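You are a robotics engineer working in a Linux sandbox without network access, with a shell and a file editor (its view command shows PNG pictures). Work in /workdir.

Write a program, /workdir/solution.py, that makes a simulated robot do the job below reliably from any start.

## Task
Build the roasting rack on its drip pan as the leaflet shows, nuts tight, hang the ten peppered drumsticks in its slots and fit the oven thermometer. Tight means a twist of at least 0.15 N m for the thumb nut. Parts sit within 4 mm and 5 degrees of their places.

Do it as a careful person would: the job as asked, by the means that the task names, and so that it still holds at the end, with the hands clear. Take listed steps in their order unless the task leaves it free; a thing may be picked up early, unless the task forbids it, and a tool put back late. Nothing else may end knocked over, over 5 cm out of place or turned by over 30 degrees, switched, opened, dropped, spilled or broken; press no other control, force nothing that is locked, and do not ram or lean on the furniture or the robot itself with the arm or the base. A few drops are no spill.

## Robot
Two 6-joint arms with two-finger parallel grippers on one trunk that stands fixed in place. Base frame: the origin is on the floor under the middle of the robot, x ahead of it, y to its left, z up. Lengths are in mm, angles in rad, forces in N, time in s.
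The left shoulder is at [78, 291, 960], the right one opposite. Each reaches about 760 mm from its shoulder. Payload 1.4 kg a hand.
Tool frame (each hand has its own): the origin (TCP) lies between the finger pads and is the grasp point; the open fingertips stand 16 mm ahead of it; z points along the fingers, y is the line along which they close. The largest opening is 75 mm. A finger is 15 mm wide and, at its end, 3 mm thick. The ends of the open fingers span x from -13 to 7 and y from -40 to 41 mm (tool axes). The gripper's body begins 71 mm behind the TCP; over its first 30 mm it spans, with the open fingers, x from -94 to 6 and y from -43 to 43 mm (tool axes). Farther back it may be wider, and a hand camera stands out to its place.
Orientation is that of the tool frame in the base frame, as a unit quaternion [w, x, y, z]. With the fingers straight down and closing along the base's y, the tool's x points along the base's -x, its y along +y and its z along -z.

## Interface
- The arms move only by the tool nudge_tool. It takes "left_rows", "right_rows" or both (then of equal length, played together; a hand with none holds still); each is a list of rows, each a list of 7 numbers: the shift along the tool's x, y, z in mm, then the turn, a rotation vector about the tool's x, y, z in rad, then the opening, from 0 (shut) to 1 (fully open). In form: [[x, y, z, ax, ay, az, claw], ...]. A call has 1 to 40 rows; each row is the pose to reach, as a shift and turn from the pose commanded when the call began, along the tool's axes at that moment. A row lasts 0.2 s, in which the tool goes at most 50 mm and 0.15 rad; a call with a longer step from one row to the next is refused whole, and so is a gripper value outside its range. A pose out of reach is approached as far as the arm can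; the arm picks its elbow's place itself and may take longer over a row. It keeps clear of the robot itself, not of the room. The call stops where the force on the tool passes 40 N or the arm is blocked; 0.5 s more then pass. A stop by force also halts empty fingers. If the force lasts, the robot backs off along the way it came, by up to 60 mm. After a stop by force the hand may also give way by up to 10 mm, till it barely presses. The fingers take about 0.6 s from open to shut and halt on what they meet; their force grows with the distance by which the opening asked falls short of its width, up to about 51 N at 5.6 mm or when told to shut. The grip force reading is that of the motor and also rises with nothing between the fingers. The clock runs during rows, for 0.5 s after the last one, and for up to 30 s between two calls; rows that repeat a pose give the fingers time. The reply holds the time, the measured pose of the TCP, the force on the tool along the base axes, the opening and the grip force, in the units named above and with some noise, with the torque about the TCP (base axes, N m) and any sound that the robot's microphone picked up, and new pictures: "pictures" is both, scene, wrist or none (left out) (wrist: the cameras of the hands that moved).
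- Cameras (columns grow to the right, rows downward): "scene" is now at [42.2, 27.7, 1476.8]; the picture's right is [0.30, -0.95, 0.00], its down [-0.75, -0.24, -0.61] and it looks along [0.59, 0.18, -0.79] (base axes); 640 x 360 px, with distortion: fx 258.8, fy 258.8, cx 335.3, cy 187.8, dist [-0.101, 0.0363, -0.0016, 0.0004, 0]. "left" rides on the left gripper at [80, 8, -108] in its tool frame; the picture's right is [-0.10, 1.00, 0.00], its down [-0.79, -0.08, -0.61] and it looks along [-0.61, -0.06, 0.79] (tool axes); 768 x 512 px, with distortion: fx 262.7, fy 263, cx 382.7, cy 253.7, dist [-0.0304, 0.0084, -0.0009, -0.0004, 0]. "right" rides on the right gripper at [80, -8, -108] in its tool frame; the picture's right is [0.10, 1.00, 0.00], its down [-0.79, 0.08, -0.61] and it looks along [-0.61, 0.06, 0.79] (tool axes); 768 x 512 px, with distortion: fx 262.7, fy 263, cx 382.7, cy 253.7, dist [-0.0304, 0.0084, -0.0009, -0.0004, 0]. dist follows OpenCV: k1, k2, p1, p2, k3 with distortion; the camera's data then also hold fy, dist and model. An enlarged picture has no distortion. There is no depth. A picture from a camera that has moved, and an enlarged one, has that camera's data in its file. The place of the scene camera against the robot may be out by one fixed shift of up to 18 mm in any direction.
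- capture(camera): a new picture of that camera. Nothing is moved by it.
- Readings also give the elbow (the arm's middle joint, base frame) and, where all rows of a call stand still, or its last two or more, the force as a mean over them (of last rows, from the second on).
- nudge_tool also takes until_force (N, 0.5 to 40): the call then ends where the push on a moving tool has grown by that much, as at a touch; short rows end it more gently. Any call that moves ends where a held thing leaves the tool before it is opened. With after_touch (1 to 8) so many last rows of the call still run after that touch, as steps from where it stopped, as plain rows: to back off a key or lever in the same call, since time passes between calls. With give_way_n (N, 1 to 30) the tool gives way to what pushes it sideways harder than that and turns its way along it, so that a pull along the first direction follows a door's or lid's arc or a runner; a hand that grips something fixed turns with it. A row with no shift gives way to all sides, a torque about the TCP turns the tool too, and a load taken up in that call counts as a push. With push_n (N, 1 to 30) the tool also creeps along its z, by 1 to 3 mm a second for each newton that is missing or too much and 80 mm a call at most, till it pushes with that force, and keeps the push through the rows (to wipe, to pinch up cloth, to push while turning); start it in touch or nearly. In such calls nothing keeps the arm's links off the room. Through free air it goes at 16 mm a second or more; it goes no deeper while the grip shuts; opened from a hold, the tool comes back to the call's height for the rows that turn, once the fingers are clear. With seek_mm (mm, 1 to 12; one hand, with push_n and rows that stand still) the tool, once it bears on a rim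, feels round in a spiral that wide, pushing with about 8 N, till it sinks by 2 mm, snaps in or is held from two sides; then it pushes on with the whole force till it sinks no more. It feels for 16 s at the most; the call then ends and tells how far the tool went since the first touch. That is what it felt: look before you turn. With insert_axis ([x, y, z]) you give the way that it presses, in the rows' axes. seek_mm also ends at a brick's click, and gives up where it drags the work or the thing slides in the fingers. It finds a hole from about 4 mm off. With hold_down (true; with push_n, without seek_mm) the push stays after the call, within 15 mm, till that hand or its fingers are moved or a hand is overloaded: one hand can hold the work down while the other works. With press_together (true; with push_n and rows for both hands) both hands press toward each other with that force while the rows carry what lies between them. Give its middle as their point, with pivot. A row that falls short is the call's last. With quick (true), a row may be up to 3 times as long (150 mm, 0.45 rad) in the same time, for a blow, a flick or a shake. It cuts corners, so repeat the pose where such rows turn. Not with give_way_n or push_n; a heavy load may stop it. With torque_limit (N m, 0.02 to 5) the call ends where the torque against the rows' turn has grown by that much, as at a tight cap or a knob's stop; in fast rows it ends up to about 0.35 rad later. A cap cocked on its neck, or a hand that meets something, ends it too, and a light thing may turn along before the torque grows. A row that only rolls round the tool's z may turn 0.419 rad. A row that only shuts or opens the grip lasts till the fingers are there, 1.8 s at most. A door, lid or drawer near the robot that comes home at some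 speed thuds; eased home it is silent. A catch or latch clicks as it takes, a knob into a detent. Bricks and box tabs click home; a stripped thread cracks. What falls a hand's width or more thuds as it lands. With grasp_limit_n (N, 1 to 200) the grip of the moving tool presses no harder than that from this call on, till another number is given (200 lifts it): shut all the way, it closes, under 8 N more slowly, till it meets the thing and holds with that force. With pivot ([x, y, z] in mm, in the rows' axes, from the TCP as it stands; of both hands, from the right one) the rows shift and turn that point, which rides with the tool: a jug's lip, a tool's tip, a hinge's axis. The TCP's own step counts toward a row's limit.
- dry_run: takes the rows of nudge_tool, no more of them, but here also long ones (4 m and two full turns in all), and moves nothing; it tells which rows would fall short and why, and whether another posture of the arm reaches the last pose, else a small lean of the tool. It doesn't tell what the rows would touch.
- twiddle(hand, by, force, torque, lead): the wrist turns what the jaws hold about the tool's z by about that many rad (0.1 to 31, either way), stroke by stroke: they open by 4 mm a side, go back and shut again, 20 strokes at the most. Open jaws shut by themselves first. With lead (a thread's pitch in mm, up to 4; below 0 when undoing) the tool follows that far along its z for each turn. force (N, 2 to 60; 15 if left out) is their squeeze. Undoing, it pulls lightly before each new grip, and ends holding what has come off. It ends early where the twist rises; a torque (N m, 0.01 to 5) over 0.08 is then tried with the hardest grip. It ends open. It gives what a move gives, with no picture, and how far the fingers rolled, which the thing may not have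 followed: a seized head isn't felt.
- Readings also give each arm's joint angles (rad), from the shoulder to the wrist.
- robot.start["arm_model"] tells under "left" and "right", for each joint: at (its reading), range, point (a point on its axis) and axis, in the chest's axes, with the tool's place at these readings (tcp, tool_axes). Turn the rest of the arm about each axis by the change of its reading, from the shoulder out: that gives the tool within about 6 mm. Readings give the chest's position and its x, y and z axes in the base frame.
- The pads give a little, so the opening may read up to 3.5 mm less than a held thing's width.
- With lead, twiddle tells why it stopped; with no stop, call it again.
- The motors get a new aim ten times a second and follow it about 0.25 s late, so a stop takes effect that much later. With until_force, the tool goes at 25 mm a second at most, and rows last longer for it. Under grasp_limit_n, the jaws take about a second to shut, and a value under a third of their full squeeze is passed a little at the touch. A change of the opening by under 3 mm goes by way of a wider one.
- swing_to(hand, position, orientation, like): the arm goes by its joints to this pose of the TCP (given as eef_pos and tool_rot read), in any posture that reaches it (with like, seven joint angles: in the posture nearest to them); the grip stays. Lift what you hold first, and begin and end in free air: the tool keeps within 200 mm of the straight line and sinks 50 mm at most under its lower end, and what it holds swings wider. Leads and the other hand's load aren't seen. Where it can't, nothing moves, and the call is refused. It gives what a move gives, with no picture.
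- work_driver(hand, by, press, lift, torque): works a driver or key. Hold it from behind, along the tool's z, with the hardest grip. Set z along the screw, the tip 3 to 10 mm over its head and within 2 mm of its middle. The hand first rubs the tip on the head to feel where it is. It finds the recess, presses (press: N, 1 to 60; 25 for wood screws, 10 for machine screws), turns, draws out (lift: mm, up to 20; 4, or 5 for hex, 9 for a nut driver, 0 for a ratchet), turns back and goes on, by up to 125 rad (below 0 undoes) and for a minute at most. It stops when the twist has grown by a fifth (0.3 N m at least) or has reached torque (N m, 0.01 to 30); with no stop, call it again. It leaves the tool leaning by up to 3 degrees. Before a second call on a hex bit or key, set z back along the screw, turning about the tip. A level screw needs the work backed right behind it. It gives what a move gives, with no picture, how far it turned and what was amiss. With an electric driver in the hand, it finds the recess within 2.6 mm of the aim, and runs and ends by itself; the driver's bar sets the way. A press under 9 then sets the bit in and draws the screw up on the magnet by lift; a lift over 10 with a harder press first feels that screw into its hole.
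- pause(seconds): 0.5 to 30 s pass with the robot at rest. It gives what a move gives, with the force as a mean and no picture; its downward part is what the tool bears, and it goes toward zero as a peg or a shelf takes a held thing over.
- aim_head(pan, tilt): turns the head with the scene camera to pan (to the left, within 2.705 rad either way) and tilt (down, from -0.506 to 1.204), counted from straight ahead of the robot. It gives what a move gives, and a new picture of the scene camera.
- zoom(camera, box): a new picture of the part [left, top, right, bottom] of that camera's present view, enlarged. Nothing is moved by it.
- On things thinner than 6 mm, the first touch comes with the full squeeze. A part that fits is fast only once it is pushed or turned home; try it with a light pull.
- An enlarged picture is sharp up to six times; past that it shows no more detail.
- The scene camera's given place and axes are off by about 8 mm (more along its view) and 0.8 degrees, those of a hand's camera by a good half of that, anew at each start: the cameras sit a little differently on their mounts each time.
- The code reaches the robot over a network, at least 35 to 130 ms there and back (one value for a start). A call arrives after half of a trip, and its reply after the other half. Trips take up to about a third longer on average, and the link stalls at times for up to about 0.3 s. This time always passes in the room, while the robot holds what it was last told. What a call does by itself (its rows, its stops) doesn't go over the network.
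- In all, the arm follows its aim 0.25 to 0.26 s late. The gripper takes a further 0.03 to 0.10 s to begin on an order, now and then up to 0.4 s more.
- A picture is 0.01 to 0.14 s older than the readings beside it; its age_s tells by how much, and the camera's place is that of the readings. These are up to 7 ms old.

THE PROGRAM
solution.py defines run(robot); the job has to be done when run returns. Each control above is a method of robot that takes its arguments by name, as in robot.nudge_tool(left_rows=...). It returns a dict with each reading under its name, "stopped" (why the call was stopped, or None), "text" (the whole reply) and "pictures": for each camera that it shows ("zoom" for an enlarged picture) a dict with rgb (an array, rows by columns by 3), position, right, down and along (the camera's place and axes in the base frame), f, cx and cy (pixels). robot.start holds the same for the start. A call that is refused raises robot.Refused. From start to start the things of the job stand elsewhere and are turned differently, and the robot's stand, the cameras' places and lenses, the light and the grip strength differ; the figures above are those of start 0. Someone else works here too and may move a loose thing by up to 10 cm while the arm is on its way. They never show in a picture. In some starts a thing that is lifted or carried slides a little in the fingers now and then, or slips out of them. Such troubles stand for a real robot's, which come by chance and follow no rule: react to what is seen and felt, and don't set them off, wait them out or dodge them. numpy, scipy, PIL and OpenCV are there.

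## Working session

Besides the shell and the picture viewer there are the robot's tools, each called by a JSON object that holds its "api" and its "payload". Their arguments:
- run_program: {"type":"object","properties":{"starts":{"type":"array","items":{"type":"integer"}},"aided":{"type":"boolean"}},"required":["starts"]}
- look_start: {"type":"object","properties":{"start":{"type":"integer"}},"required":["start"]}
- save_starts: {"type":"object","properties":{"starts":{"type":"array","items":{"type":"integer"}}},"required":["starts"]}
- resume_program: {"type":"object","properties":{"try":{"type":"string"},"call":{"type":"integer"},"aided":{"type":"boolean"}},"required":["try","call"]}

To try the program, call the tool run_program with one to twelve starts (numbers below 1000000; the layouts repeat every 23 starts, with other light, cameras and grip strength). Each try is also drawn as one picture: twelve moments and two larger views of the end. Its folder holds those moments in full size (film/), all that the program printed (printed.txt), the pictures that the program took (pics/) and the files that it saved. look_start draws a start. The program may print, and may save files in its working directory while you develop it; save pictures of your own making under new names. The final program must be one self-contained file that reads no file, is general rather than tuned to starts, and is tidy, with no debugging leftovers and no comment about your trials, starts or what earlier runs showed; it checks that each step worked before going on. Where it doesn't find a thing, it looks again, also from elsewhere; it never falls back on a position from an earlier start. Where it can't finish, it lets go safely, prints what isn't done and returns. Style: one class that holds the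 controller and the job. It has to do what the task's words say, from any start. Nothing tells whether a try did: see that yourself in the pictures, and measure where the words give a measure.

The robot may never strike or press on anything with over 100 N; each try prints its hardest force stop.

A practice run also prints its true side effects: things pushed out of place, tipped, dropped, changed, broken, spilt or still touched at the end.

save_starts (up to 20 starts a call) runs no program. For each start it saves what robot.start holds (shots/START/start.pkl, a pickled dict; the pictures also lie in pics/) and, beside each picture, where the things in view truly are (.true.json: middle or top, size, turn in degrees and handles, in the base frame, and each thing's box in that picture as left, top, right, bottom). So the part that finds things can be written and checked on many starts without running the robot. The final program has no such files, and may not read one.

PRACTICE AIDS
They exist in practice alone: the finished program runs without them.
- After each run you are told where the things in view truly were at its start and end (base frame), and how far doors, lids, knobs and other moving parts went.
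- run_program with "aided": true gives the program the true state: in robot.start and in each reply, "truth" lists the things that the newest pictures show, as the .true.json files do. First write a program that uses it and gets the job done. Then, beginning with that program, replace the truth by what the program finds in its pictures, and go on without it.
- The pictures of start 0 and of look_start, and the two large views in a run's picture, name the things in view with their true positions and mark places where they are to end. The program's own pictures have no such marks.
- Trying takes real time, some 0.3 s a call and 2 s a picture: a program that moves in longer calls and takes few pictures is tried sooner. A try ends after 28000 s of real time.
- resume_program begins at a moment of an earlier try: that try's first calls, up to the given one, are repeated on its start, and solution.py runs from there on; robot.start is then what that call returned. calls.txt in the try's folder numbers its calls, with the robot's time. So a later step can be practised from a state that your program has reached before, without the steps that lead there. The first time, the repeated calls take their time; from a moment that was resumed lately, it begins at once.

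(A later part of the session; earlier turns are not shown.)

```bash
cd /workdir; cat src/c_parts.py src/d_arm.py
```

```text
# The parts. Each has its z axis along its length, pointing up once it is fitted.

def leg_edges(eye, step):
    corners = np.array([[1, 1], [-1, 1], [-1, -1], [1, -1]]) * LEG_HALF
    edges = [line_edges((*corner, 0), (*corner, LEG_LENGTH), int(30 / step) + 2) for corner in corners
             if ((eye[:2] - corner) * corner > 0).any()]
    for z, shows in ((0, eye[2] < 0), (LEG_LENGTH, eye[2] > LEG_LENGTH)):
        end = rectangle_edges((0, 0, z), (LEG_HALF, LEG_HALF), step)
        edges.append(end[faces(eye, end) | shows])
    tip = LEG_LENGTH + STUD_LENGTH
    stud = turned_edges(((LEG_LENGTH + 2, 2.9), (tip, 2.9)), eye, step, ((tip, 2.9),))
    return np.vstack(edges + [stud])


def turned_edges(profile, eye, step, rings):
    """What shows from the eye of a turned shape: the outline of its (height, radius) profile, and these rings."""
    heights, radii = np.array(profile, float).T
    edges = [np.zeros((0, 6))] + [ring_edges((0, 0, z), radius, int(6 * radius / step) + 4) for z, radius in rings]
    for (low, inner), (high, outer) in zip(profile, profile[1:]):
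        cosine = (inner + (eye[2] - low) * (outer - inner) / max(high - low, 1e-3)) / max(np.hypot(*eye[:2]), 1e-3)
        if high - low > 1 and abs(cosine) < 1:
            for angle in np.arctan2(eye[1], eye[0]) + np.array([-1, 1]) * np.arccos(cosine):
                outward = np.array([np.cos(angle), np.sin(angle), 0])
                edges.append(line_edges(inner * outward + low * UP, outer * outward + high * UP, int((high - low) / step) + 1))
    edges = np.vstack(edges)
    sight = eye - edges[:, :3]
    passed = edges[:, None, :3] + (sight / np.linalg.norm(sight, axis=1)[:, None])[:, None] * np.geomspace(1.5, 110, 22)[:, None]
    width = np.interp(passed[..., 2], heights, radii, left=0, right=0)
    hidden = (np.hypot(passed[..., 0], passed[..., 1]) < width - 0.3) & (passed[..., 2] < heights[-1] - 0.1)
    return edges[~hidden.any(1)]


def turned(profile, rings, flatness=1.0):
    """The outline function of a turned shape, which may be flattened along its x axis."""
    sizes = np.array([flatness, 1, 1])
    return lambda eye, step: turned_edges(profile, eye / sizes, step, rings) * np.tile(sizes, 2)


def plate_edges(eye, step):
    outline = plate_outline(3 * step)
    boss = turned_edges(((0, BOSS_RADIUS), (BOSS_HEIGHT, BOSS_RADIUS)), eye, step, ((BOSS_HEIGHT, BOSS_RADIUS),))
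    return np.vstack([outline[~faces(eye, outline)], boss] + [ring_edges((*corner, 0), 4, 10) for corner in CORNERS])


def socket_edges(eye, step):
    return np.vstack([rectangle_edges((0, 0, 0), (half, half), step) for half in (10.5, 6.6)])


def best_guess(random, sight, tips, misses):
    """The change of a part's place that is most likely to let its tips in, after they were stopped at these offsets.

    The place is least sure along the line of sight."""
    if not misses:
        return np.zeros(6)
    along = unit(sight * [1, 1, 0])
    spread = np.array([np.r_[1.0 * along, 0, 0, 0], np.r_[0.65 * np.cross(UP, along), 0, 0, 0], [0, 0, 0, 0, 0, 0.003]])
    changes = random.normal(size=(1500, 3)) * random.choice([1, 1, 2.2], (1500, 1)) @ spread
    offsets = changes[:, None, :2] + changes[:, None, 5:] * np.cross(UP, tips)[:, :2]

    def chances(tried):
        return 0.85 * np.exp(-np.linalg.norm(offsets - tried[:, None], axis=-1).max(-1) ** 4)

    return changes[np.argmax(chances(offsets[:300]) @ np.prod(1 - chances(np.array(misses)), 0))]


def golden(colour):
    return colour[..., 2] < 0.42 * colour[..., 1]


def grey(colour):
    return (colour[..., 1] > 0.85 * colour[..., 0]) & (colour[..., 2] > 0.85 * colour[..., 1])


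def pale(colour):
    bright = colour[..., 1] > 0.6 * np.percentile(colour[..., 1], 99)
    return bright & (colour[..., 1] > 0.75 * colour[..., 0]) & (colour[..., 2] > 0.73 * colour[..., 1])


def red(colour):
    return (colour[..., 1] < 0.75 * colour[..., 0]) & (colour[..., 2] > 0.8 * colour[..., 1])


def holds_on(solids, grips, spins=(0,)):
    """Ways to hold a part, as tool poses in its frame, in runs of leans from 0 to 350 degrees.

    A grip is: which solid, the height on the axis, the width there, how far ahead of the TCP it lies, a cost,
    and, for a grip on the part's two ends, the degrees by which the jaws are tilted."""
    rows, about, lean = grid(np.arange(len(grips)), np.array(spins) * DEG, np.arange(0, 360, 10) * DEG)
    solid, height, width, depth, cost, tilt = np.array([(*grip, 0)[:6] for grip in grips], float)[rows].T
    tools = frame(height[:, None] * UP, spin(0, tilt * DEG) @ pointing(about, lean)) @ frame(-depth[:, None] * UP)
    for k, tool in enumerate(tools):
        balls = gripper_balls("left", width[k] + 3)
        others = [box(frame((0, 0, z)), half, radius) for j, (z, half, radius) in enumerate(solids) if j != solid[k]]
        own = [box(frame((0, 0, z)), half, radius) for z, half, radius in solids]
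        centres = placed(tool, balls[:, :3])
        gaps = np.where(balls[:, 2] < -60, distances(centres, own) - 4, distances(centres, others)) - balls[:, 3]
        cost[k] += np.inf if gaps.min() < 2 else 0
    return Record(tools=tools, heights=height, widths=width, costs=cost)


def planned(part, hold, tool, end, place, final):
    """A move: a part is taken at a tool pose and brought, at another, to a place. The holds of both hands are counted through."""
    holds = part.kind.holds
    hand, hold = divmod(hold, len(holds.costs))
    return Record(part=part, hand=HANDS[hand], height=holds.heights[hold], width=holds.widths[hold],
                  tool=tool, end=end, place=place, final=final)


def kind_of(name, solids, grips=((0, 0, 0, 0, 0),), spins=(0,), **traits):
    usual = dict(count=1, alike=24, landmark=0, squeeze=200, lift=40, play=0.04, depth=16, hover=16, tolerance=4)
    return Record(name=name, solids=solids, holds=holds_on(solids, grips, spins), **{**usual, **traits})


# outline: its edges as seen from a place. solids: swollen boxes (height of the middle, half sizes, swelling).
# tint: a colour that makes up the share 'tinted' within reach of the height 'middle' on its axis; busy: the reach
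# within which it shows edges. rests: the tilts, in degrees, at which it can lie, with the height of that middle and
# the headings that look different; wobble: how far off such a tilt it may be. alike: into how many like sectors a
# turn about its axis falls. landmark: one in how many of its edges helps to place a camera while it is loose.
# squeeze and lift: the force and the height with which it is picked up; play: how far it may turn in the fingers.
# depth: how far it slips into its place; mouth: the edges of what it slips into or over; hover: the gap from which
# it is lined up. doubt: the spread of its pose once it is in its place; tolerance: how far off that it may be seen.
LEG = kind_of("leg", count=4, outline=leg_edges, solids=((75, (6, 6, 75), 0.5), (156, (0, 0, 7), 2)),
              tint=grey, middle=148, reach=6, tinted=0.2, busy=5, landmark=1,
              rests=((0, 148, range(0, 90, 15)), (90, 6, range(0, 360, 5))), wobble=0.008, alike=4,
              grips=((0, 115, 12, 6, 0), (0, 100, 12, 11, 0.5)), weight=0.15, lift=72,
              depth=SOCKET_TOP - PAN_FLOOR, mouth=socket_edges, hover=38, doubt=(1.5, 1.5, 2, 0.008, 0.008, 0.02), tolerance=7)
PLATE = kind_of("plate", outline=plate_edges, solids=((-1.5, (156, 68, 0), 2), (12, (0, 0, 4), 12)),
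                tint=grey, middle=0, reach=60, tinted=0.75, busy=8, landmark=1,
                rests=((0, 14, range(0, 180, 3)),), wobble=0.008, alike=2,
                grips=((1, 16, 24, 6, 0),), spins=range(0, 180, 45), weight=0.8, doubt=(0.7, 0.7, 2, 0.012, 0.012, 0.005))
NUT = kind_of("nut", count=4, solids=((7.5, (4, 4, 0), 8),),
              outline=turned(((0, 7), (5, 7), (5, 11.7), (14, 11.7), (15, 11)), ((0, 3.2), (0, 7), (5.5, 11.7), (15, 11), (15, 3.2))),
              tint=golden, middle=10, reach=10, tinted=0.06, busy=8,
              rests=((0, 10, [0]), (90, 12, range(0, 360, 20)), (180, 5, [0]), (43, 12, range(0, 360, 20))), wobble=0.04,
              grips=((0, 10, 24, 9, 0), (0, 10, 24, 11.5, 1.2), (0, 10, 24, 14, 3), (0, 7.5, 15, 9, 4, 90), (0, 7.5, 15, 9, 4, -90)),
              weight=0.03, depth=6.7, mouth=turned(((-13, 2.85), (-1, 2.85), (0, 2.2)), ((-13, 4), (0, 2.2))),
              doubt=(1.0, 1.0, 1.5, 0.003, 0.003, 0.01))
DRUMSTICK = kind_of("drumstick", count=10,
                    outline=turned(((-114, 8), (-108, 16.7), (-98, 21.4), (-86, 23.4), (-74, 22.2), (-62, 18.7), (-48, 14), (-34, 9.5),
                                    (-22, 7.4), (-8, 6.9), (-1, 7), (0, 11), (3.5, 14.2), (11.7, 14.2), (16, 10.5)),
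                                   ((-114, 8), (0, 11), (16, 10.5)), 0.855),
                    solids=((8, (4, 4, 0), 9), (-20, (0, 0, 16), 7), (-55, (0, 0, 5), 15), (-86, (0, 0, 5), 22)),
                    tint=pale, middle=-80, reach=12, tinted=0.5, busy=16, landmark=5,
                    rests=((93, 18.5, range(0, 360, 6)),), wobble=0.02,
                    grips=((0, KNUCKLE, 28, 8, 0),), weight=0.1, squeeze=4.5, lift=6, play=0.12,
                    doubt=(2.5, 2.5, 0.4, 0.012, 0.012, 0.25), tolerance=2.8)
THERMOMETER = kind_of("thermometer", solids=((33, (0, 0, 31), 2.5), (73, (13, 13, 0), 7)),
                      outline=turned(((0, 0.5), (4, 2), (66, 2), (68, 22), (80, 22)), ((68, 22), (80, 22))),
                      tint=grey, middle=73, reach=22, tinted=0.05, busy=14,
                      rests=((72, 23, range(0, 360, 8)), (90, 22, range(0, 360, 8)), (180, 7, [0]), (63, 28, range(0, 360, 8)),
                             (160, 13, range(0, 360, 30))), wobble=0.05,
                      grips=((1, 74, 44, 6, 0), (1, 74, 44, 12, 0.8), (0, 45, 4, 9, 0.5), (0, 20, 4, 9, 1)), weight=0.04, lift=80,
                      depth=STEM_LENGTH, mouth=turned(((-BOSS_HEIGHT, BOSS_RADIUS), (0, BOSS_RADIUS)), ((0, BOSS_RADIUS), (0, 2.6))),
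                      hover=14, doubt=(0.8, 0.8, 2.5, 0.02, 0.02, 0.01))
POST = kind_of("post", outline=turned(((0, 12), (70, 12)), ((70, 12), (70, 3.5))), solids=((32, (3, 3, 28), 10),),
               tint=red, middle=68, reach=8, tinted=0.3, busy=8, landmark=3, rests=((0, 68, [0]),), wobble=0.005)

# The leaflet's steps: each part with its place on the pan.
STEPS = ([(LEG, (*corner, PAN_FLOOR)) for corner in CORNERS] + [(PLATE, (0, 0, PLATE_TOP))]
         + [(NUT, (*corner, PLATE_TOP)) for corner in CORNERS]
         + [(DRUMSTICK, (x, y, PLATE_TOP)) for y in (SLOT_SEAT, -SLOT_SEAT) for x in SLOTS]
         + [(THERMOMETER, (0, 0, PLATE_TOP + BOSS_HEIGHT - STEM_LENGTH))])


def resting_spread(kind):
    return np.diag([3.5, 3.5, 1.0, kind.wobble, kind.wobble, 0.07]) ** 2


def part_edges(kind, pose, eye, step):
    return edges_at(pose, kind.outline(placed(inverse(pose), [eye])[0], step))


def part_boxes(kind, pose):
    return [box(pose @ frame((0, 0, z)), half, radius) for z, half, radius in kind.solids]


def part_balls(kind, pose):
    balls = []
    for z, half, radius in kind.solids:
        slim = max(half[:2]) < 8
        spans = [np.zeros(1) if slim and axis < 2 else np.linspace(-size, size, int(np.ceil(size / (6 if slim else 14))) + 1)
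                 for axis, size in enumerate(half)]
        centres = placed(pose, np.array(grid(*spans)).T + z * UP)
        balls.append(np.c_[centres, np.full(len(centres), radius + slim * 1.2 * half[0])])
    return np.vstack(balls)


def surroundings(kind, pose, margin):
    """Points that enclose a part, with a margin."""
    balls = part_balls(kind, pose)
    return (balls[:, None, :3] + np.vstack([np.eye(3), -np.eye(3)]) * (balls[:, None, 3:] + margin)).reshape(-1, 3)


def knuckle_of(poses):
    return poses[..., :3, 3] + KNUCKLE * poses[..., :3, 2]


def hanging(knuckles, across):
    """The poses of drumsticks that swing down from their knuckles about these axes."""
    forward = unit(np.cross(across, UP))
    axes = np.stack([forward, across, np.cross(forward, across)], -1)
    return frame(knuckles - KNUCKLE * axes[..., 2], axes)


def knuckle_holds(knuckles, headings, leans):
    return frame(knuckles, pointing(headings, leans)) @ frame((0, 0, -8))


def nut_holds(nut, headings, lean):
    """Tool poses round an upright nut, at which the fingertips stay just above its underside."""
    return frame(nut[:3, 3] + (5 + 7 * np.cos(lean) + 8 * np.sin(lean)) * UP, pointing(headings, lean)) @ frame((2, 0, -9))


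def middle_of(kind, poses):
    return poses[..., :3, 3] + kind.middle * poses[..., :3, 2]


def posed(kind, middles, axes):
    return frame(middles - kind.middle * axes[..., 2], axes)


def moved_about_middle(kind, pose, change):
    return posed(kind, middle_of(kind, pose) + change[..., :3], turn(change[..., 3:]) @ pose[..., :3, :3])


def pose_scores(view, field, kind, poses, step=5):
    """How well the part, at each of these poses, explains edges in the view."""
    eyes = ((view.pose[:3, 3] - poses[:, :3, 3])[:, None] @ poses[:, :3, :3])[:, 0]
    sectors = np.round(5 * eyes / np.linalg.norm(eyes, axis=1)[:, None]) @ [1, 16, 256]
    scores = np.zeros(len(poses))
    for sector in np.unique(sectors):
        group = sectors == sector
        scores[group] = edge_scores(view, field, edges_at(poses[group], kind.outline(eyes[group].mean(0), step)))
    return scores


def fit_part(views, kind, pose, spread, boxes=(), reaches=(5, 3, 2)):
    """Fits a part's pose, of which the spread is given about its middle, to its edges in the views."""
    outlines = {}
    for view in views:
        edges = kind.outline(placed(inverse(pose), [view.pose[:3, 3]])[0], 2.5)
        outlines[id(view)] = edges[in_sight(view.pose[:3, 3], placed(pose, edges[:, :3]), boxes)]
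    fit = fit_edges(views, lambda change, view: edges_at(moved_about_middle(kind, pose, change), outlines[id(view)]), spread, reaches)
    fit.pose = moved_about_middle(kind, pose, fit.values)
    return fit


def apart(kind, poses, scores, gap, most):
    """The best poses, no two of which are alike."""
    ends = np.hstack([middle_of(kind, poses), 30 * poses[:, :3, 2]])
    chosen, scores = [], scores.copy()
    while len(chosen) < most and scores.max(initial=-1) > 0:
        chosen.append(np.argmax(scores))
        scores[np.linalg.norm(ends - ends[chosen[-1]], axis=1) < gap] = -1
    return poses[chosen]


def search(view, kind, spots, rests, random, most):
    """Parts that rest in these ways at any of these spots on the ground, as fits, the best first."""
    if not len(spots):
        return []
    scale = view.focal / np.median(np.linalg.norm(spots - view.pose[:3, 3], axis=1))
    field, shown = edge_field(view.soft, max(1, 0.9 * scale)), view.mask == 0
    tinted = cv2.GaussianBlur((kind.tint(view.soft + 4) & shown).astype(np.float32), (0, 0), kind.reach * scale / 2)
    busy = cv2.GaussianBlur(np.linalg.norm(field, axis=2) * shown, (0, 0), kind.busy * scale)
    likely = ((tinted > kind.tinted) & (busy > 0.03 + 0.5 / kind.busy)).astype(np.uint8)
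< truncated lines 268-321 >
...nes(3) for camera in HANDS + ("scene",)}
        self.obstacles = {}
        self.parts = []
        self.vain_spots = []
        self.arms = {hand: Record(errors=ERROR_PRIOR[0].copy(), covariance=np.diag(ERROR_PRIOR[1] ** 2),
                                  opening=FULL_OPENING, direction=np.zeros(6), trim=np.zeros((2, 6)), seen_at=None,
                                  in_step=True, part=None, hold=None, grip_width=None, source=None, lifted=None) for hand in HANDS}
        self.note(robot.start)
        for hand, arm in self.arms.items():
            arm.command = arm.read
            arm.mount = inverse(arm.read) @ camera_pose(robot.start["pictures"][hand])

    # The arms' readings, and where the arms truly are

    def call(self, control, **arguments):
        return self.note(getattr(self.robot, control)(**arguments))

    def note(self, reply):
        for hand, arm in self.arms.items():
            if hand + "_eef_pos" in reply:
                axes = Rotation.from_quat(np.roll(reply[hand + "_tool_rot"], -1)).as_matrix()
                arm.read = frame(reply[hand + "_eef_pos"], axes)
                arm.width = reply[hand + "_gripper_width"]
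                arm.force, arm.torque = np.array(reply[hand + "_ft_force"]), np.array(reply[hand + "_wrist_torque"])
        return reply

    def load(self, hand):
        part = self.arms[hand].part
        return 0.0 if part is None else part.kind.weight

    def held(self, hand, tools=None):
        """The held part's pose, now or at these tool poses."""
        arm = self.arms[hand]
        tools = self.tool(hand) if tools is None else tools
        return hanging(knuckle_of(tools @ arm.hold), tools[..., :3, 1]) if arm.part.kind is DRUMSTICK else tools @ arm.hold

    def motor_joints(self, hand):
        return joints_for(shifted(self.arms[hand].read, -SHOULDER[hand]))

    def lead(self, hand):
        """How far each joint's command is ahead of the joint."""
        return joints_for(shifted(self.arms[hand].command, -SHOULDER[hand])) - self.motor_joints(hand)

    def joint_errors(self, hand, joints, lead, errors=None):
        errors = self.arms[hand].errors if errors is None else errors
        offset, sag, slack, lag, passing = errors[:30].reshape(5, 6)
        torques = gravity_torques(joints, self.load(hand))
        return offset + passing + sag * torques + slack * np.tanh(torques / 0.1) + lag * np.tanh(lead / 0.003)

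    def joints(self, hand, errors=None):
        joints = self.motor_joints(hand)
        return joints + self.joint_errors(hand, joints, self.lead(hand), errors)

    def shoulder(self, hand, errors=None):
        errors = self.arms[hand].errors if errors is None else errors
        return inverse(self.site) @ frame(SHOULDER[hand] + errors[SHOULDER_SHIFT])

    def tool(self, hand, errors=None):
        return self.shoulder(hand, errors) @ link_frames(self.joints(hand, errors))[-1]

    def camera(self, hand, errors=None):
        errors = self.arms[hand].errors if errors is None else errors
        return self.tool(hand, errors) @ nudged(self.arms[hand].mount, errors[MOUNT])

    def solve(self, hand, poses):
        return joints_for(inverse(self.shoulder(hand)) @ poses)

    def margin(self, hand, joints):
        return np.minimum(joint_margin(joints), joint_margin(joints - self.arms[hand].errors[:6]))

    # Planning

    def boxes(self, skip=()):
        """The things around, without the fixtures of these names and without these parts."""
        boxes = [each for name, group in self.obstacles.items() if name not in skip for each in group]
        for part in self.parts:
            if part.pose is not None and not any(part is other for other in skip):
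                boxes += part_boxes(part.kind, part.pose)
        return boxes

    def clearance(self, hand, joints, boxes, opening, graded=False):
        """For each set of joint angles: the least gap between the boxes and the arm with its load.

        Graded, the load is left out, and a gap counts for less the farther it is from the fingertips."""
        frames, part = self.shoulder(hand) @ np.array(link_frames(joints)), self.arms[hand].part
        groups = [(frames[link], balls) for link, balls in ARM_BALLS + ((6, gripper_balls(hand, opening)),)]
        if part is not None and not graded:
            groups.append((self.held(hand, frames[6]), part_balls(part.kind, np.eye(4))))
        centres = np.concatenate([placed(poses, balls[:, :3]) for poses, balls in groups], -2)
        gaps = distances(centres, boxes) - np.concatenate([balls[:, 3] for _, balls in groups])
        if graded:
            gaps /= 1 + np.minimum(np.linalg.norm(centres - placed(frames[6], [(0, 0, 12)]), axis=-1), 200) / 70
        return gaps.min(-1)

    def strain(self, hand, ways, boxes, opening, least=2.0):
        """How tight each way, a stack of tool poses, is for the arm; infinite where it cannot be taken."""
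        joints = self.solve(hand, ways)
        margin = self.margin(hand, joints).min(-1)
        room = np.where(margin > 0.07, 8.0, -1)
        for k in range(ways.shape[1]):
            left = np.flatnonzero(room > least)
            for some in np.array_split(left, len(left) // 500 + 1) if len(left) else ():
                room[some] = np.minimum(room[some], self.clearance(hand, joints[some, k], boxes, opening, graded=True))
        awkward = 0.25 * np.abs(joints[:, 0, 4:]).sum(1) + 2 * np.exp(-np.maximum(margin, 0) / 0.12)
        return np.where(room > least, 6 / np.maximum(room, 0.5) + awkward, np.inf)

    def route(self, hand, goal):
        """Corner points, as joint angles, of a free way to the goal."""
        lever = np.array([450, 450, 400, 250, 170, 110])
        ends = np.array([self.joints(hand), goal])
        around = self.boxes(), max(self.arms[hand].opening, self.arms[hand].width)
        tightness = self.clearance(hand, ends, *around) - 1.5

        def free(joints):
            away = np.linalg.norm((joints[:, None] - ends) * lever, axis=2)
            return self.clearance(hand, joints, *around) > np.minimum(16, (tightness + 0.06 * away).min(1))

        def passable(a, b):
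            return free(np.linspace(a, b, int(np.linalg.norm((b - a) * lever) / 18) + 3)).all()

        if passable(*ends):
            return ends
        scatter = self.random.normal(size=(400, 6)) * self.random.choice([40, 80, 160], (400, 1)) / lever
        nodes = ends[0] + (ends[1] - ends[0]) * np.clip(self.random.uniform(-0.4, 1.4, (400, 1)), 0, 1) + scatter
        tools = link_frames(np.linspace(*ends, 5))[-1]
        lifts = np.array([(back, up) for back in (0, 50) for up in (25, 50, 90, 130, 170, 220)])
        lifted = shifted(tools[:, None], lifts[:, 1:] * UP - lifts[:, :1] * tools[:, None, :3, 2])
        nodes = np.vstack([joints_for(lifted.reshape(-1, 4, 4)), nodes])
        nodes = nodes[self.margin(hand, nodes) > 0.07]
        nodes = np.vstack([ends, nodes[free(nodes)]])
        lengths = np.linalg.norm((nodes[:, None] - nodes) * lever, axis=2) + 40
        checked = set()
        for _ in range(400):
            previous = dijkstra(lengths, indices=1, return_predecessors=True)[1]
            way = [0]
            while way[-1] > 1 or len(way) == 1:
                way.append(previous[way[-1]])
            if way[-1] != 1:
                break
            for a, b in zip(way, way[1:]):
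                if (a, b) not in checked and not passable(nodes[a], nodes[b]):
                    lengths[a, b] = lengths[b, a] = np.inf
                    break
                checked.add((a, b))
            else:
                return nodes[way]
        raise Trouble("no free way for the %s arm" % hand)

    # Moving

    def send(self, hand, commands, **options):
        """Plays commanded tool poses, given in the base frame."""
        arm = self.arms[hand]
        limit = np.array([48, 0.145]) * (3 if options.get("quick") else 1)
        poses = [arm.command]
        for pose in commands:
            step = np.linalg.norm(difference(pose, poses[-1]).reshape(2, 3), axis=1)
            poses.extend(between(poses[-1], pose, int((step / limit).max()) + 1))
        poses, reply = np.array(poses[1:]), None
        while len(poses):
            relative = inverse(arm.command) @ poses[:40]
            turns = turn_of(relative[:, :3, :3])
            count = np.argmax(np.r_[np.linalg.norm(turns, axis=1) > 2.8, True])
            rows = np.c_[relative[:, :3, 3], turns, np.full(len(turns), arm.opening / FULL_OPENING)][:count]
            reply = self.call("nudge_tool", **{hand + "_rows": rows.tolist()}, **options)
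            arm.command, poses = poses[count - 1], poses[count:]
            if reply["stopped"] or "short" in reply["text"]:
                arm.command, arm.in_step = arm.read, False
                break
        return reply

    def follow(self, hand, path, learn=0.3, opening=None, onward=False, press=0.0, **options):
        """Goes along true joint angles, leading each joint by its friction and its errors, and learns a share of its miss.

        An opening is set first. Onward, a joint is only turned round where the path itself turns it.
        The tool presses down with the given force on what it meets along the path."""
        arm, load = self.arms[hand], self.load(hand)
        if np.isnan(path).any():
            raise Trouble("a way leaves the %s arm's reach" % hand)
        if not arm.in_step:
            self.get_in_step(hand)
        start = last = path[0] if onward else self.joints(hand)
        directions = []
        for joints in path:
            moving = np.abs(joints - last) > 4e-4
            arm.direction, last = np.where(moving, np.sign(joints - last), arm.direction), np.where(moving, joints, last)
            directions.append(arm.direction)
        directions = np.array(directions)
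        motors = path - self.joint_errors(hand, path - arm.errors[:6], directions)
        motors += directions * friction_play(gravity_torques(motors, load)) + load_lead(motors, load - press / 9.81)
        motors += np.where(directions > 0, arm.trim[1], arm.trim[0])
        commands = list(shifted(link_frames(motors)[-1], SHOULDER[hand]))
        if opening not in (None, arm.opening):
            arm.opening, commands = opening, [arm.command] + commands
        reply = self.send(hand, commands, **options)
        if reply["stopped"]:
            raise Trouble("the %s arm was stopped: %s" % (hand, reply["stopped"]))
        if learn and arm.in_step:
            miss = np.clip(path[-1] - self.joints(hand), -0.02, 0.02) * (np.abs(path - start).max(0) > 4e-4)
            arm.trim[(arm.direction > 0).astype(int), np.arange(6)] += learn * miss
            arm.trim = np.clip(arm.trim, -0.03, 0.03)

    def get_in_step(self, hand):
        """After a stop the commanded pose is unknown; this sets it anew."""
        arm = self.arms[hand]
        joints, sign = self.motor_joints(hand), MIRROR[hand]
        like = [sign * joints[0], joints[1], 0, joints[2], joints[3], sign * joints[4] + np.pi / 2, sign * joints[5]]
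        pose = arm.read
        try:
            self.call("swing_to", hand=hand, position=pose[:3, 3].tolist(), like=[float(v) for v in like],
                      orientation=np.roll(Rotation.from_matrix(pose[:3, :3]).as_quat(), 1).tolist())
            arm.command, arm.in_step = pose, True
        except self.robot.Refused:
            arm.in_step = False

    def travel(self, hand, goal, pace=1.0):
        """Takes the tool to a pose, or the arm to joint angles, through free air."""
        goal = goal if goal.ndim == 1 else self.solve(hand, goal)
        if self.margin(hand, goal) < 0.02:
            raise Trouble("a pose is out of the %s arm's reach" % hand)
        corners, path = self.route(hand, goal), []
        for a, b in zip(corners, corners[1:]):
            tools = link_frames(np.linspace(a, b, 9))[-1]
            steps = np.array([np.linalg.norm(difference(*pair).reshape(2, 3), axis=1) for pair in zip(tools, tools[1:])])
            count = int(8 * (steps / [44, 0.13]).max() / pace) + 1
            shares = np.r_[0.4, np.arange(1, count) + 0.2, count, count + 0.4] / (count + 0.4)
            path.extend(a + (b - a) * shares[:, None])
        self.follow(hand, np.array(path + path[-1:]))

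    def glide(self, hand, goal):
        """Goes along a straight line if that is free, which keeps the jaws level."""
        joints = self.solve(hand, between(self.tool(hand), goal, 16))
        if self.margin(hand, joints).min() > 0.03 and self.clearance(hand, joints, self.boxes(), self.arms[hand].width).min() > 2:
            self.slide(hand, goal, step=24)
        else:
            self.travel(hand, goal, pace=0.6)

    def slide(self, hand, goal, step=12.0, learn=0.3):
        """Takes the tool along a straight line."""
        start = self.tool(hand)
        length, angle = np.linalg.norm(difference(goal, start).reshape(2, 3), axis=1)
        path = self.solve(hand, between(start, goal, int(max(length, angle * 300) / step) + 1))
        if self.margin(hand, path)[-1] < 0:
            raise Trouble("a line leaves the %s arm's reach" % hand)
        self.follow(hand, np.vstack([path[0] + 0.7 * (self.joints(hand) - path[0]), path]), learn)

    def settle(self, hand, goal, tolerance, tips=((0, 0, 10),), tries=3, height=1.0):
        """Creeps down to a pose, each joint from one side only, until these points of the tool are where the goal has them."""
        end, above = self.solve(hand, shifted(goal, np.array([[0], [5]]) * UP))
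        sides = np.where(np.abs(above - end) < 1e-5, -self.arms[hand].direction, np.sign(above - end))
        path = end + sides * np.maximum(np.abs(above - end), 0.007) * np.r_[1, np.linspace(1, 0, 9)][:, None]
        for _ in range(tries):
            self.follow(hand, path, learn=0.7)
            if np.linalg.norm((placed(goal, tips) - placed(self.tool(hand), tips)) * [1, 1, height], axis=1).max() < tolerance:
                break

    def plumb(self, hand, tool, start, end, step=2.5):
        """Goes straight down or up from one height over a tool pose to another."""
        heights = np.linspace(start, end, int(abs(end - start) / step) + 2)
        self.follow(hand, self.solve(hand, shifted(tool, heights[:, None] * UP)), learn=0, onward=True)

    def set_jaws(self, hand, opening, force=None):
        """Opens the jaws to a width, or shuts them with a force; returns the width that they reach."""
        arm = self.arms[hand]
        arm.opening = float(np.clip(opening, 0, FULL_OPENING))
        self.send(hand, [arm.command], **({} if force is None else {"grasp_limit_n": force}))
        return arm.width

    def park(self, but=None):
        """Takes the arms out of the way, but for one."""
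        for hand in HANDS:
            resting = np.array([-MIRROR[hand] * 1.1, -0.1, 1.55, 1.1, 0, 0])
            if hand != but and np.abs(self.joints(hand) - resting).max() > 0.15:
                self.travel(hand, resting)
```

```bash
cd /workdir; cat src/e_look.py
```

```text
    # Looking

    def landmarks(self, eye, loose=True):
        """The edges of the kit that show from this place, with or without those of the loose parts."""
        mat = rectangle_edges((0, 0, MAT_TOP), MAT_HALF, 14, 18)
        mat[faces(eye, mat), 2] = TABLE_TOP + 2
        rim = rectangle_edges((0, 0, PAN_RIM), PAN_HALF, 10, 12)
        sockets = [rectangle_edges((*corner, SOCKET_TOP), (10.5, 10.5), 5) for corner in CORNERS]
        fixed = np.vstack([mat[np.abs(mat[:, 1]) > 100], edges_at(self.pan, np.vstack([rim[~faces(eye, rim)]] + sockets))])
        edges = [fixed[in_sight(eye, fixed[:, :3], self.boxes(skip=UNSEEN))]]
        for part in self.parts:
            if part.pose is not None and part.kind.landmark and (loose or part.fitted):
                outline = part_edges(part.kind, part.pose, eye, 4)[::part.kind.landmark]
                edges.append(outline[in_sight(eye, outline[:, :3], self.boxes(skip=UNSEEN + (part,)))])
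        return np.vstack(edges)

    def covered(self, camera, view):
        """The view, with what the robot and its load hide of it masked out."""
        for hand, arm in self.arms.items():
            frames = self.shoulder(hand) @ np.array(link_frames(self.joints(hand)))
            groups = ARM_BALLS + ((1, balls_along((0, 0, 0), (0, 0, 264), 45, 7)), (6, gripper_balls(hand, arm.width)))
            if camera == hand:
                groups = ((6, gripper_balls(hand, arm.width)[:-7]),)
                if arm.part is not None:
                    groups += ((6, part_balls(arm.part.kind, inverse(frames[6]) @ self.held(hand))),)
            for link, balls in groups if camera in (hand, "scene") else ():
                cover(view.mask, view, placed(frames[link], balls[:, :3]), balls[:, 3] + 4)
        return view

    def picture(self, hand):
        picture = self.call("capture", camera=hand)["pictures"][hand]
        self.arms[hand].read = camera_pose(picture) @ inverse(self.arms[hand].mount)
        return self.covered(hand, make_view(picture, self.camera(hand), self.gains[hand]))

    def balance(self, camera, views):
        """Takes the colour cast out of a camera's pictures, by the colour of the mat."""
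        border = rectangle_edges((0, 0, MAT_TOP), np.subtract(MAT_HALF, 10), 6, 10)[:, :3]
        border = border[np.abs(border[:, 1]) > 110]
        colours = np.vstack([sample(view.soft, project(view, border))[in_view(view, project(view, border))] for view in views]) + 1
        self.gains[camera] = self.gains[camera] * np.clip(MAT_COLOUR / np.median(colours / colours[:, 1:2], 0), 0.8, 1.25)

    def zoomed(self, camera, view, middle, half):
        size = np.array(view.image.shape[1::-1], float)
        middle = np.clip(middle, half, size - half)
        window = [int(v) for v in np.r_[middle - half, middle + half]]
        picture = self.call("zoom", camera=camera, box=window)["pictures"]["zoom"]
        return self.covered(camera, make_view(picture, view.pose, self.gains[camera]))

    def enlarged(self, camera, view, points, most=5.0):
        """An enlarged picture of these points, from a camera that has not moved since the view."""
        size = np.array(view.image.shape[1::-1], float)
        pixels = project(view, np.asarray(points, float))
        half = size / 2 * np.clip((np.ptp(pixels, axis=0) / size).max(), 1 / most, 0.9)
        return self.zoomed(camera, view, (pixels.min(0) + pixels.max(0)) / 2, half)

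    def panorama(self, points):
        """A sharp picture of these points from the head, joined from enlarged ones."""
        view, times = self.survey(points), 3.6
        size = np.array(view.image.shape[1::-1], float)
        pixels = project(view, np.asarray(points, float))
        low, high = np.maximum(pixels.min(0), 0), np.minimum(pixels.max(0), size)
        counts = np.ceil((high - low) * times / size * 1.05)
        focal, centre = view.focal * times, (view.centre - low) * times
        image = cv2.warpAffine(view.image, np.c_[times * np.eye(2), -low * times], tuple(int(v) for v in (high - low) * times))
        for tile in np.array(grid(*map(np.arange, counts))).T:
            part = self.zoomed("scene", view, low + (high - low) * (tile + 0.5) / counts, size / 2 / times)
            ratio = focal / part.focal
            cv2.warpAffine(part.image, np.c_[ratio * np.eye(2), centre - ratio * part.centre], image.shape[1::-1], image,
                           cv2.INTER_LINEAR, cv2.BORDER_TRANSPARENT)
        picture = {"rgb": image, "f": focal, "cx": centre[0], "cy": centre[1]}
        return self.covered("scene", make_view(picture, view.pose, self.gains["scene"]))

    def learn_errors(self, hand, slopes, fit):
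        """Takes over a fit of some quantities that depend on the arm's errors by these slopes."""
        arm = self.arms[hand]
        expected = slopes @ arm.covariance @ slopes.T
        gain = arm.covariance @ slopes.T @ np.linalg.inv(expected)
        arm.errors = arm.errors + gain @ fit.values
        arm.covariance = arm.covariance - gain @ (expected - fit.covariance) @ gain.T

    def rough_matches(self, view, edges, spread):
        """A few changes of a camera's pose that put the edges about where the red of the mat ends."""
        best, edges = np.zeros((1, 6)), edges[::len(edges) // 200 + 1]
        for share, blur in ((1.2, 9), (0.45, 5), (0.2, 3), (0.1, 2)):
            changes = best[self.random.integers(len(best), size=4000)]
            changes = changes + share * self.random.multivariate_normal(np.zeros(6), spread, 4000)
            poses = frame(view.pose[:3, 3] + changes[:, :3], turn(changes[:, 3:]) @ view.pose[:3, :3])
            scores = edge_scores(view, edge_field(redness(view), blur), edges_at(view.pose @ inverse(poses), edges))
            best = changes[np.argsort(-scores)[:40]]
        return best[:12:3]

    def look(self, hand):
        """A picture from a hand, matched to the kit; the match corrects the model of the arm."""
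        arm = self.arms[hand]
        view = self.picture(hand)
        joints = self.motor_joints(hand)
        if arm.seen_at is not None:
            kept = np.ones(len(arm.errors))
            kept[PASSING] = np.exp(-0.05 - 2 * np.abs(joints - arm.seen_at).max())
            arm.errors = arm.errors * kept
            arm.covariance = arm.covariance * np.outer(kept, kept) + np.diag((1 - kept ** 2) * ERROR_PRIOR[1] ** 2)
        arm.seen_at = joints
        pose = view.pose = self.camera(hand)
        slopes = np.array([difference(self.camera(hand, arm.errors + 1e-4 * probe), pose) / 1e-4
                           for probe in np.eye(len(arm.errors))]).T
        spread = slopes @ arm.covariance @ slopes.T
        doubt = np.sqrt(np.trace(spread[3:, 3:]) + np.trace(spread[:3, :3]) / 250 ** 2)
        edges = thinned(view, self.landmarks(pose[:3, 3]))

        def attempt(covariance, start, reaches):
            return fit_edges([view], lambda change, _: edges_at(pose @ inverse(nudged(pose, change)), edges),
                             slopes @ covariance @ slopes.T, reaches, start)

        fit = attempt(arm.covariance, None, (5, 3, 2))
        if doubt > 1.0 * DEG:
            fits = [attempt(arm.covariance, start, (7, 5, 3, 2, 2)) for start in self.rough_matches(view, edges, spread)]
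            fit = max([fit] + fits, key=lambda each: each.hits)
        elif fit.share < 0.72:
            wider = arm.covariance.copy()
            wider[PASSING, PASSING] += np.diag(3 * ERROR_PRIOR[1, PASSING]) ** 2
            second = attempt(wider, None, (12, 8, 5, 3, 2))
            if second.hits > max(45, 1.15 * fit.hits) and second.share > 0.55:
                fit, arm.covariance = second, wider
        view.matched = fit.hits >= 35 and fit.share > 0.5
        if "unexplored" not in self.obstacles and (not view.matched or fit.share < 0.58 or np.linalg.norm(fit.values[:3]) > 8):
            self.track_site()
        if view.matched:
            self.learn_errors(hand, slopes, fit)
            view.pose = self.camera(hand)
        return view

    def sight_site(self):
        """Finds the mat and the pan with the head camera. Gives their pose in the site frame so far, and the view from there."""
        for pan, tilt in ((0, 1.0), (0.25, 0.95), (-0.25, 0.95)):
            picture = self.call("aim_head", pan=pan, tilt=tilt)["pictures"]["scene"]
            view = self.covered("scene", make_view(picture, inverse(self.site) @ camera_pose(picture), self.gains["scene"]))
            edges, mat = self.landmarks(view.pose[:3, 3], loose=False), np.eye(4)
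            for shift, angle, counts, blur in ((12, 3 * DEG, (14, 22, 5), 4), (4, DEG, (3, 3, 3), 2.5)):
                x, y, yaw = grid(*(np.arange(-count, count + 1) for count in counts))
                poses = mat @ frame(shift * np.c_[x, y, 0 * x], spin(2, angle * yaw))
                mat = poses[np.argmax(edge_scores(view, edge_field(redness(view), blur), edges_at(poses, edges[::2])))]
            edges = self.landmarks(placed(inverse(mat), [view.pose[:3, 3]])[0], loose=False)
            level = mat @ frame((0, 0, MAT_TOP))
            fit = fit_edges([view], lambda change, _: edges_at(nudged(level, change) @ frame((0, 0, -MAT_TOP)), edges),
                            [20, 20, 12, 0.7 * DEG, 0.7 * DEG, 3 * DEG], (8, 5, 3, 2, 2))
            if fit.share > 0.5:
                mat = nudged(mat, fit.values * [1, 1, 0, 0, 0, 1])
                view.error = frame((0, 0, MAT_TOP)) @ inverse(nudged(level, fit.values)) @ mat
                view.pose = view.error @ inverse(mat) @ view.pose
                return mat, view
        raise Trouble("the mat with the pan is not in sight")

    def track_site(self):
        """Makes sure that the mat lies where it did; if it has been moved, the site frame follows it."""
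        mat, view = self.sight_site()
        if np.linalg.norm(difference(mat, np.eye(4)) * [1, 1, 1, 0, 0, 300]) < 12:
            return
        self.site, self.table, self.head_error = self.site @ mat, inverse(mat) @ self.table, view.error
        self.place_room()
        for part in self.parts:
            if part.pose is not None and (np.abs(middle_of(part.kind, part.pose)[:2]) > MAT_HALF).any():
                part.pose = inverse(mat) @ part.pose
        for arm in self.arms.values():
            arm.covariance[SHOULDER_SHIFT, SHOULDER_SHIFT] += np.diag([4, 4, 0]) ** 2
            arm.covariance[0, 0] += (0.4 * DEG) ** 2
        raise Trouble("the mat has been moved")

    def place_room(self):
        """Records the obstacles that do not move with the mat."""
        chest = frame(np.mean([self.shoulder(hand)[:3, 3] for hand in HANDS], 0), self.site[:3, :3].T)
        self.obstacles.update(robot=robot_boxes(chest), leaflet=[block((212, -230, 700), (400, 230, 1010), self.table)],
                              ground=[block((-240, -620, 600), (600, 620, TABLE_TOP - BRUSH), self.table),
                                      block((*np.negative(MAT_HALF), 700), (*MAT_HALF, MAT_TOP - BRUSH))])

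    def face(self, points):
        """Turns the head to some points, and gives its view."""
        way = placed(self.site, [np.mean(points, 0)])[0] - HEAD
        picture = self.call("aim_head", pan=float(np.arctan2(way[1], way[0])),
                            tilt=float(min(1.2, np.arctan2(-way[2], np.hypot(*way[:2])))))["pictures"]["scene"]
        return self.covered("scene", make_view(picture, self.head_error @ inverse(self.site) @ camera_pose(picture), self.gains["scene"]))

    def survey(self, points):
        """The head's view of some points, matched to the kit; the match also tells whether the pan has been pushed."""
        views = [self.face(points)]
        pose = views[0].pose
        views.append(self.enlarged("scene", views[0], points))
        landmarks = self.landmarks(pose[:3, 3])
        shown = {id(view): thinned(view, landmarks) for view in views}

        def pushed(change):
            return frame((*change[6:8], 0), spin(2, change[8]))

        def shape(change, view):
            edges = shown[id(view)]
            on_pan = (np.abs(edges[:, :2] - self.pan[:2, 3]) < np.add(PAN_HALF, 15)).all(1)
            return edges_at(pose @ inverse(nudged(pose, change)), np.where(on_pan[:, None], edges_at(pushed(change), edges), edges))

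        fit = fit_edges(views, shape, [3, 3, 3, 0.3 * DEG, 0.3 * DEG, 0.3 * DEG, 2, 2, 0.7 * DEG], (5, 3, 2, 2))
        if fit.hits >= 40:
            views[0].pose = nudged(pose, fit.values)
            self.head_error = views[0].pose @ inverse(pose) @ self.head_error
            if np.linalg.norm(fit.values[6:] * [1, 1, 150]) > 1.8:
                self.move_pan(pushed(fit.values))
        return views[0]

    def move_pan(self, motion):
        """Records that the pan, with all that is fitted on it, has been pushed by this motion."""
        self.pan = motion @ self.pan
        for part in self.parts:
            if part.fitted:
                part.pose = motion @ part.pose
        (x, y), low = PAN_HALF, TABLE_TOP
        self.obstacles["pan"] = ([block((-x, -y, low), (x, y, PAN_FLOOR), self.pan)]
                                 + [block((-x, side - 2, low), (x, side + 2, PAN_RIM), self.pan) for side in (2 - y, y - 2)]
                                 + [block((end - 2, -y, low), (end + 2, y, PAN_RIM), self.pan) for end in (2 - x, x - 2)])
        self.obstacles["sockets"] = [block((*corner - 10.5, low), (*corner + 10.5, SOCKET_TOP), self.pan) for corner in CORNERS]

    def calibrate(self, hand):
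        """Shows the kit to a hand's camera from several postures, then finds the fingers in its pictures."""
        arm, inward = self.arms[hand], MIRROR[hand]
        way = -self.shoulder(hand)[:2, 3]
        self.set_jaws(hand, FULL_OPENING)
        for attempt in range(3):
            arm.errors, arm.covariance, views = ERROR_PRIOR[0].copy(), np.diag(ERROR_PRIOR[1] ** 2), []
            for aside, out, height, lean, roll, tilt in np.roll(VIEWPOINTS, attempt, 0):
                heading = np.arctan2(way[1], way[0]) - inward * aside * DEG
                origin = self.shoulder(hand)[:3, 3] * [1, 1, 0] + (out * np.cos(heading), out * np.sin(heading), height)
                pose = frame(origin, pointing(heading, lean * DEG) @ spin(0, inward * tilt * DEG) @ spin(2, -inward * roll * DEG))
                if self.strain(hand, pose[None, None], self.boxes(), FULL_OPENING, least=5)[0] < np.inf:
                    self.travel(hand, pose)
                    views.append(self.look(hand))
            if sum(view.matched for view in views) >= max(4, len(views) - 1) and self.find_fingers(hand, views):
                self.balance(hand, views)
                return
        raise Trouble("the %s hand's camera could not be matched to the kit" % hand)

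    def find_fingers(self, hand, views):
        arm = self.arms[hand]
        mount, edges = nudged(arm.mount, arm.errors[MOUNT]), finger_edges(arm.width)
        views = [Record(**{**vars(view), "pose": mount, "mask": None}) for view in views]
        shifts = np.array(grid(*[np.arange(-9, 9.1, 1.2)] * 3)).T
        start = shifts[np.argmax(sum(edge_scores(view, edge_field(view.soft, 1.5), edges_at(frame(-shifts), edges)) for view in views))]
        fit = fit_edges(views, lambda change, _: edges_at(mount @ inverse(nudged(mount, change)), edges),
                        arm.covariance[MOUNT, MOUNT], (3, 2, 2), np.r_[start, 0, 0, 0])
        if fit.share > 0.5:
            self.learn_errors(hand, np.eye(len(arm.errors))[MOUNT], fit)
        return fit.share > 0.5
```

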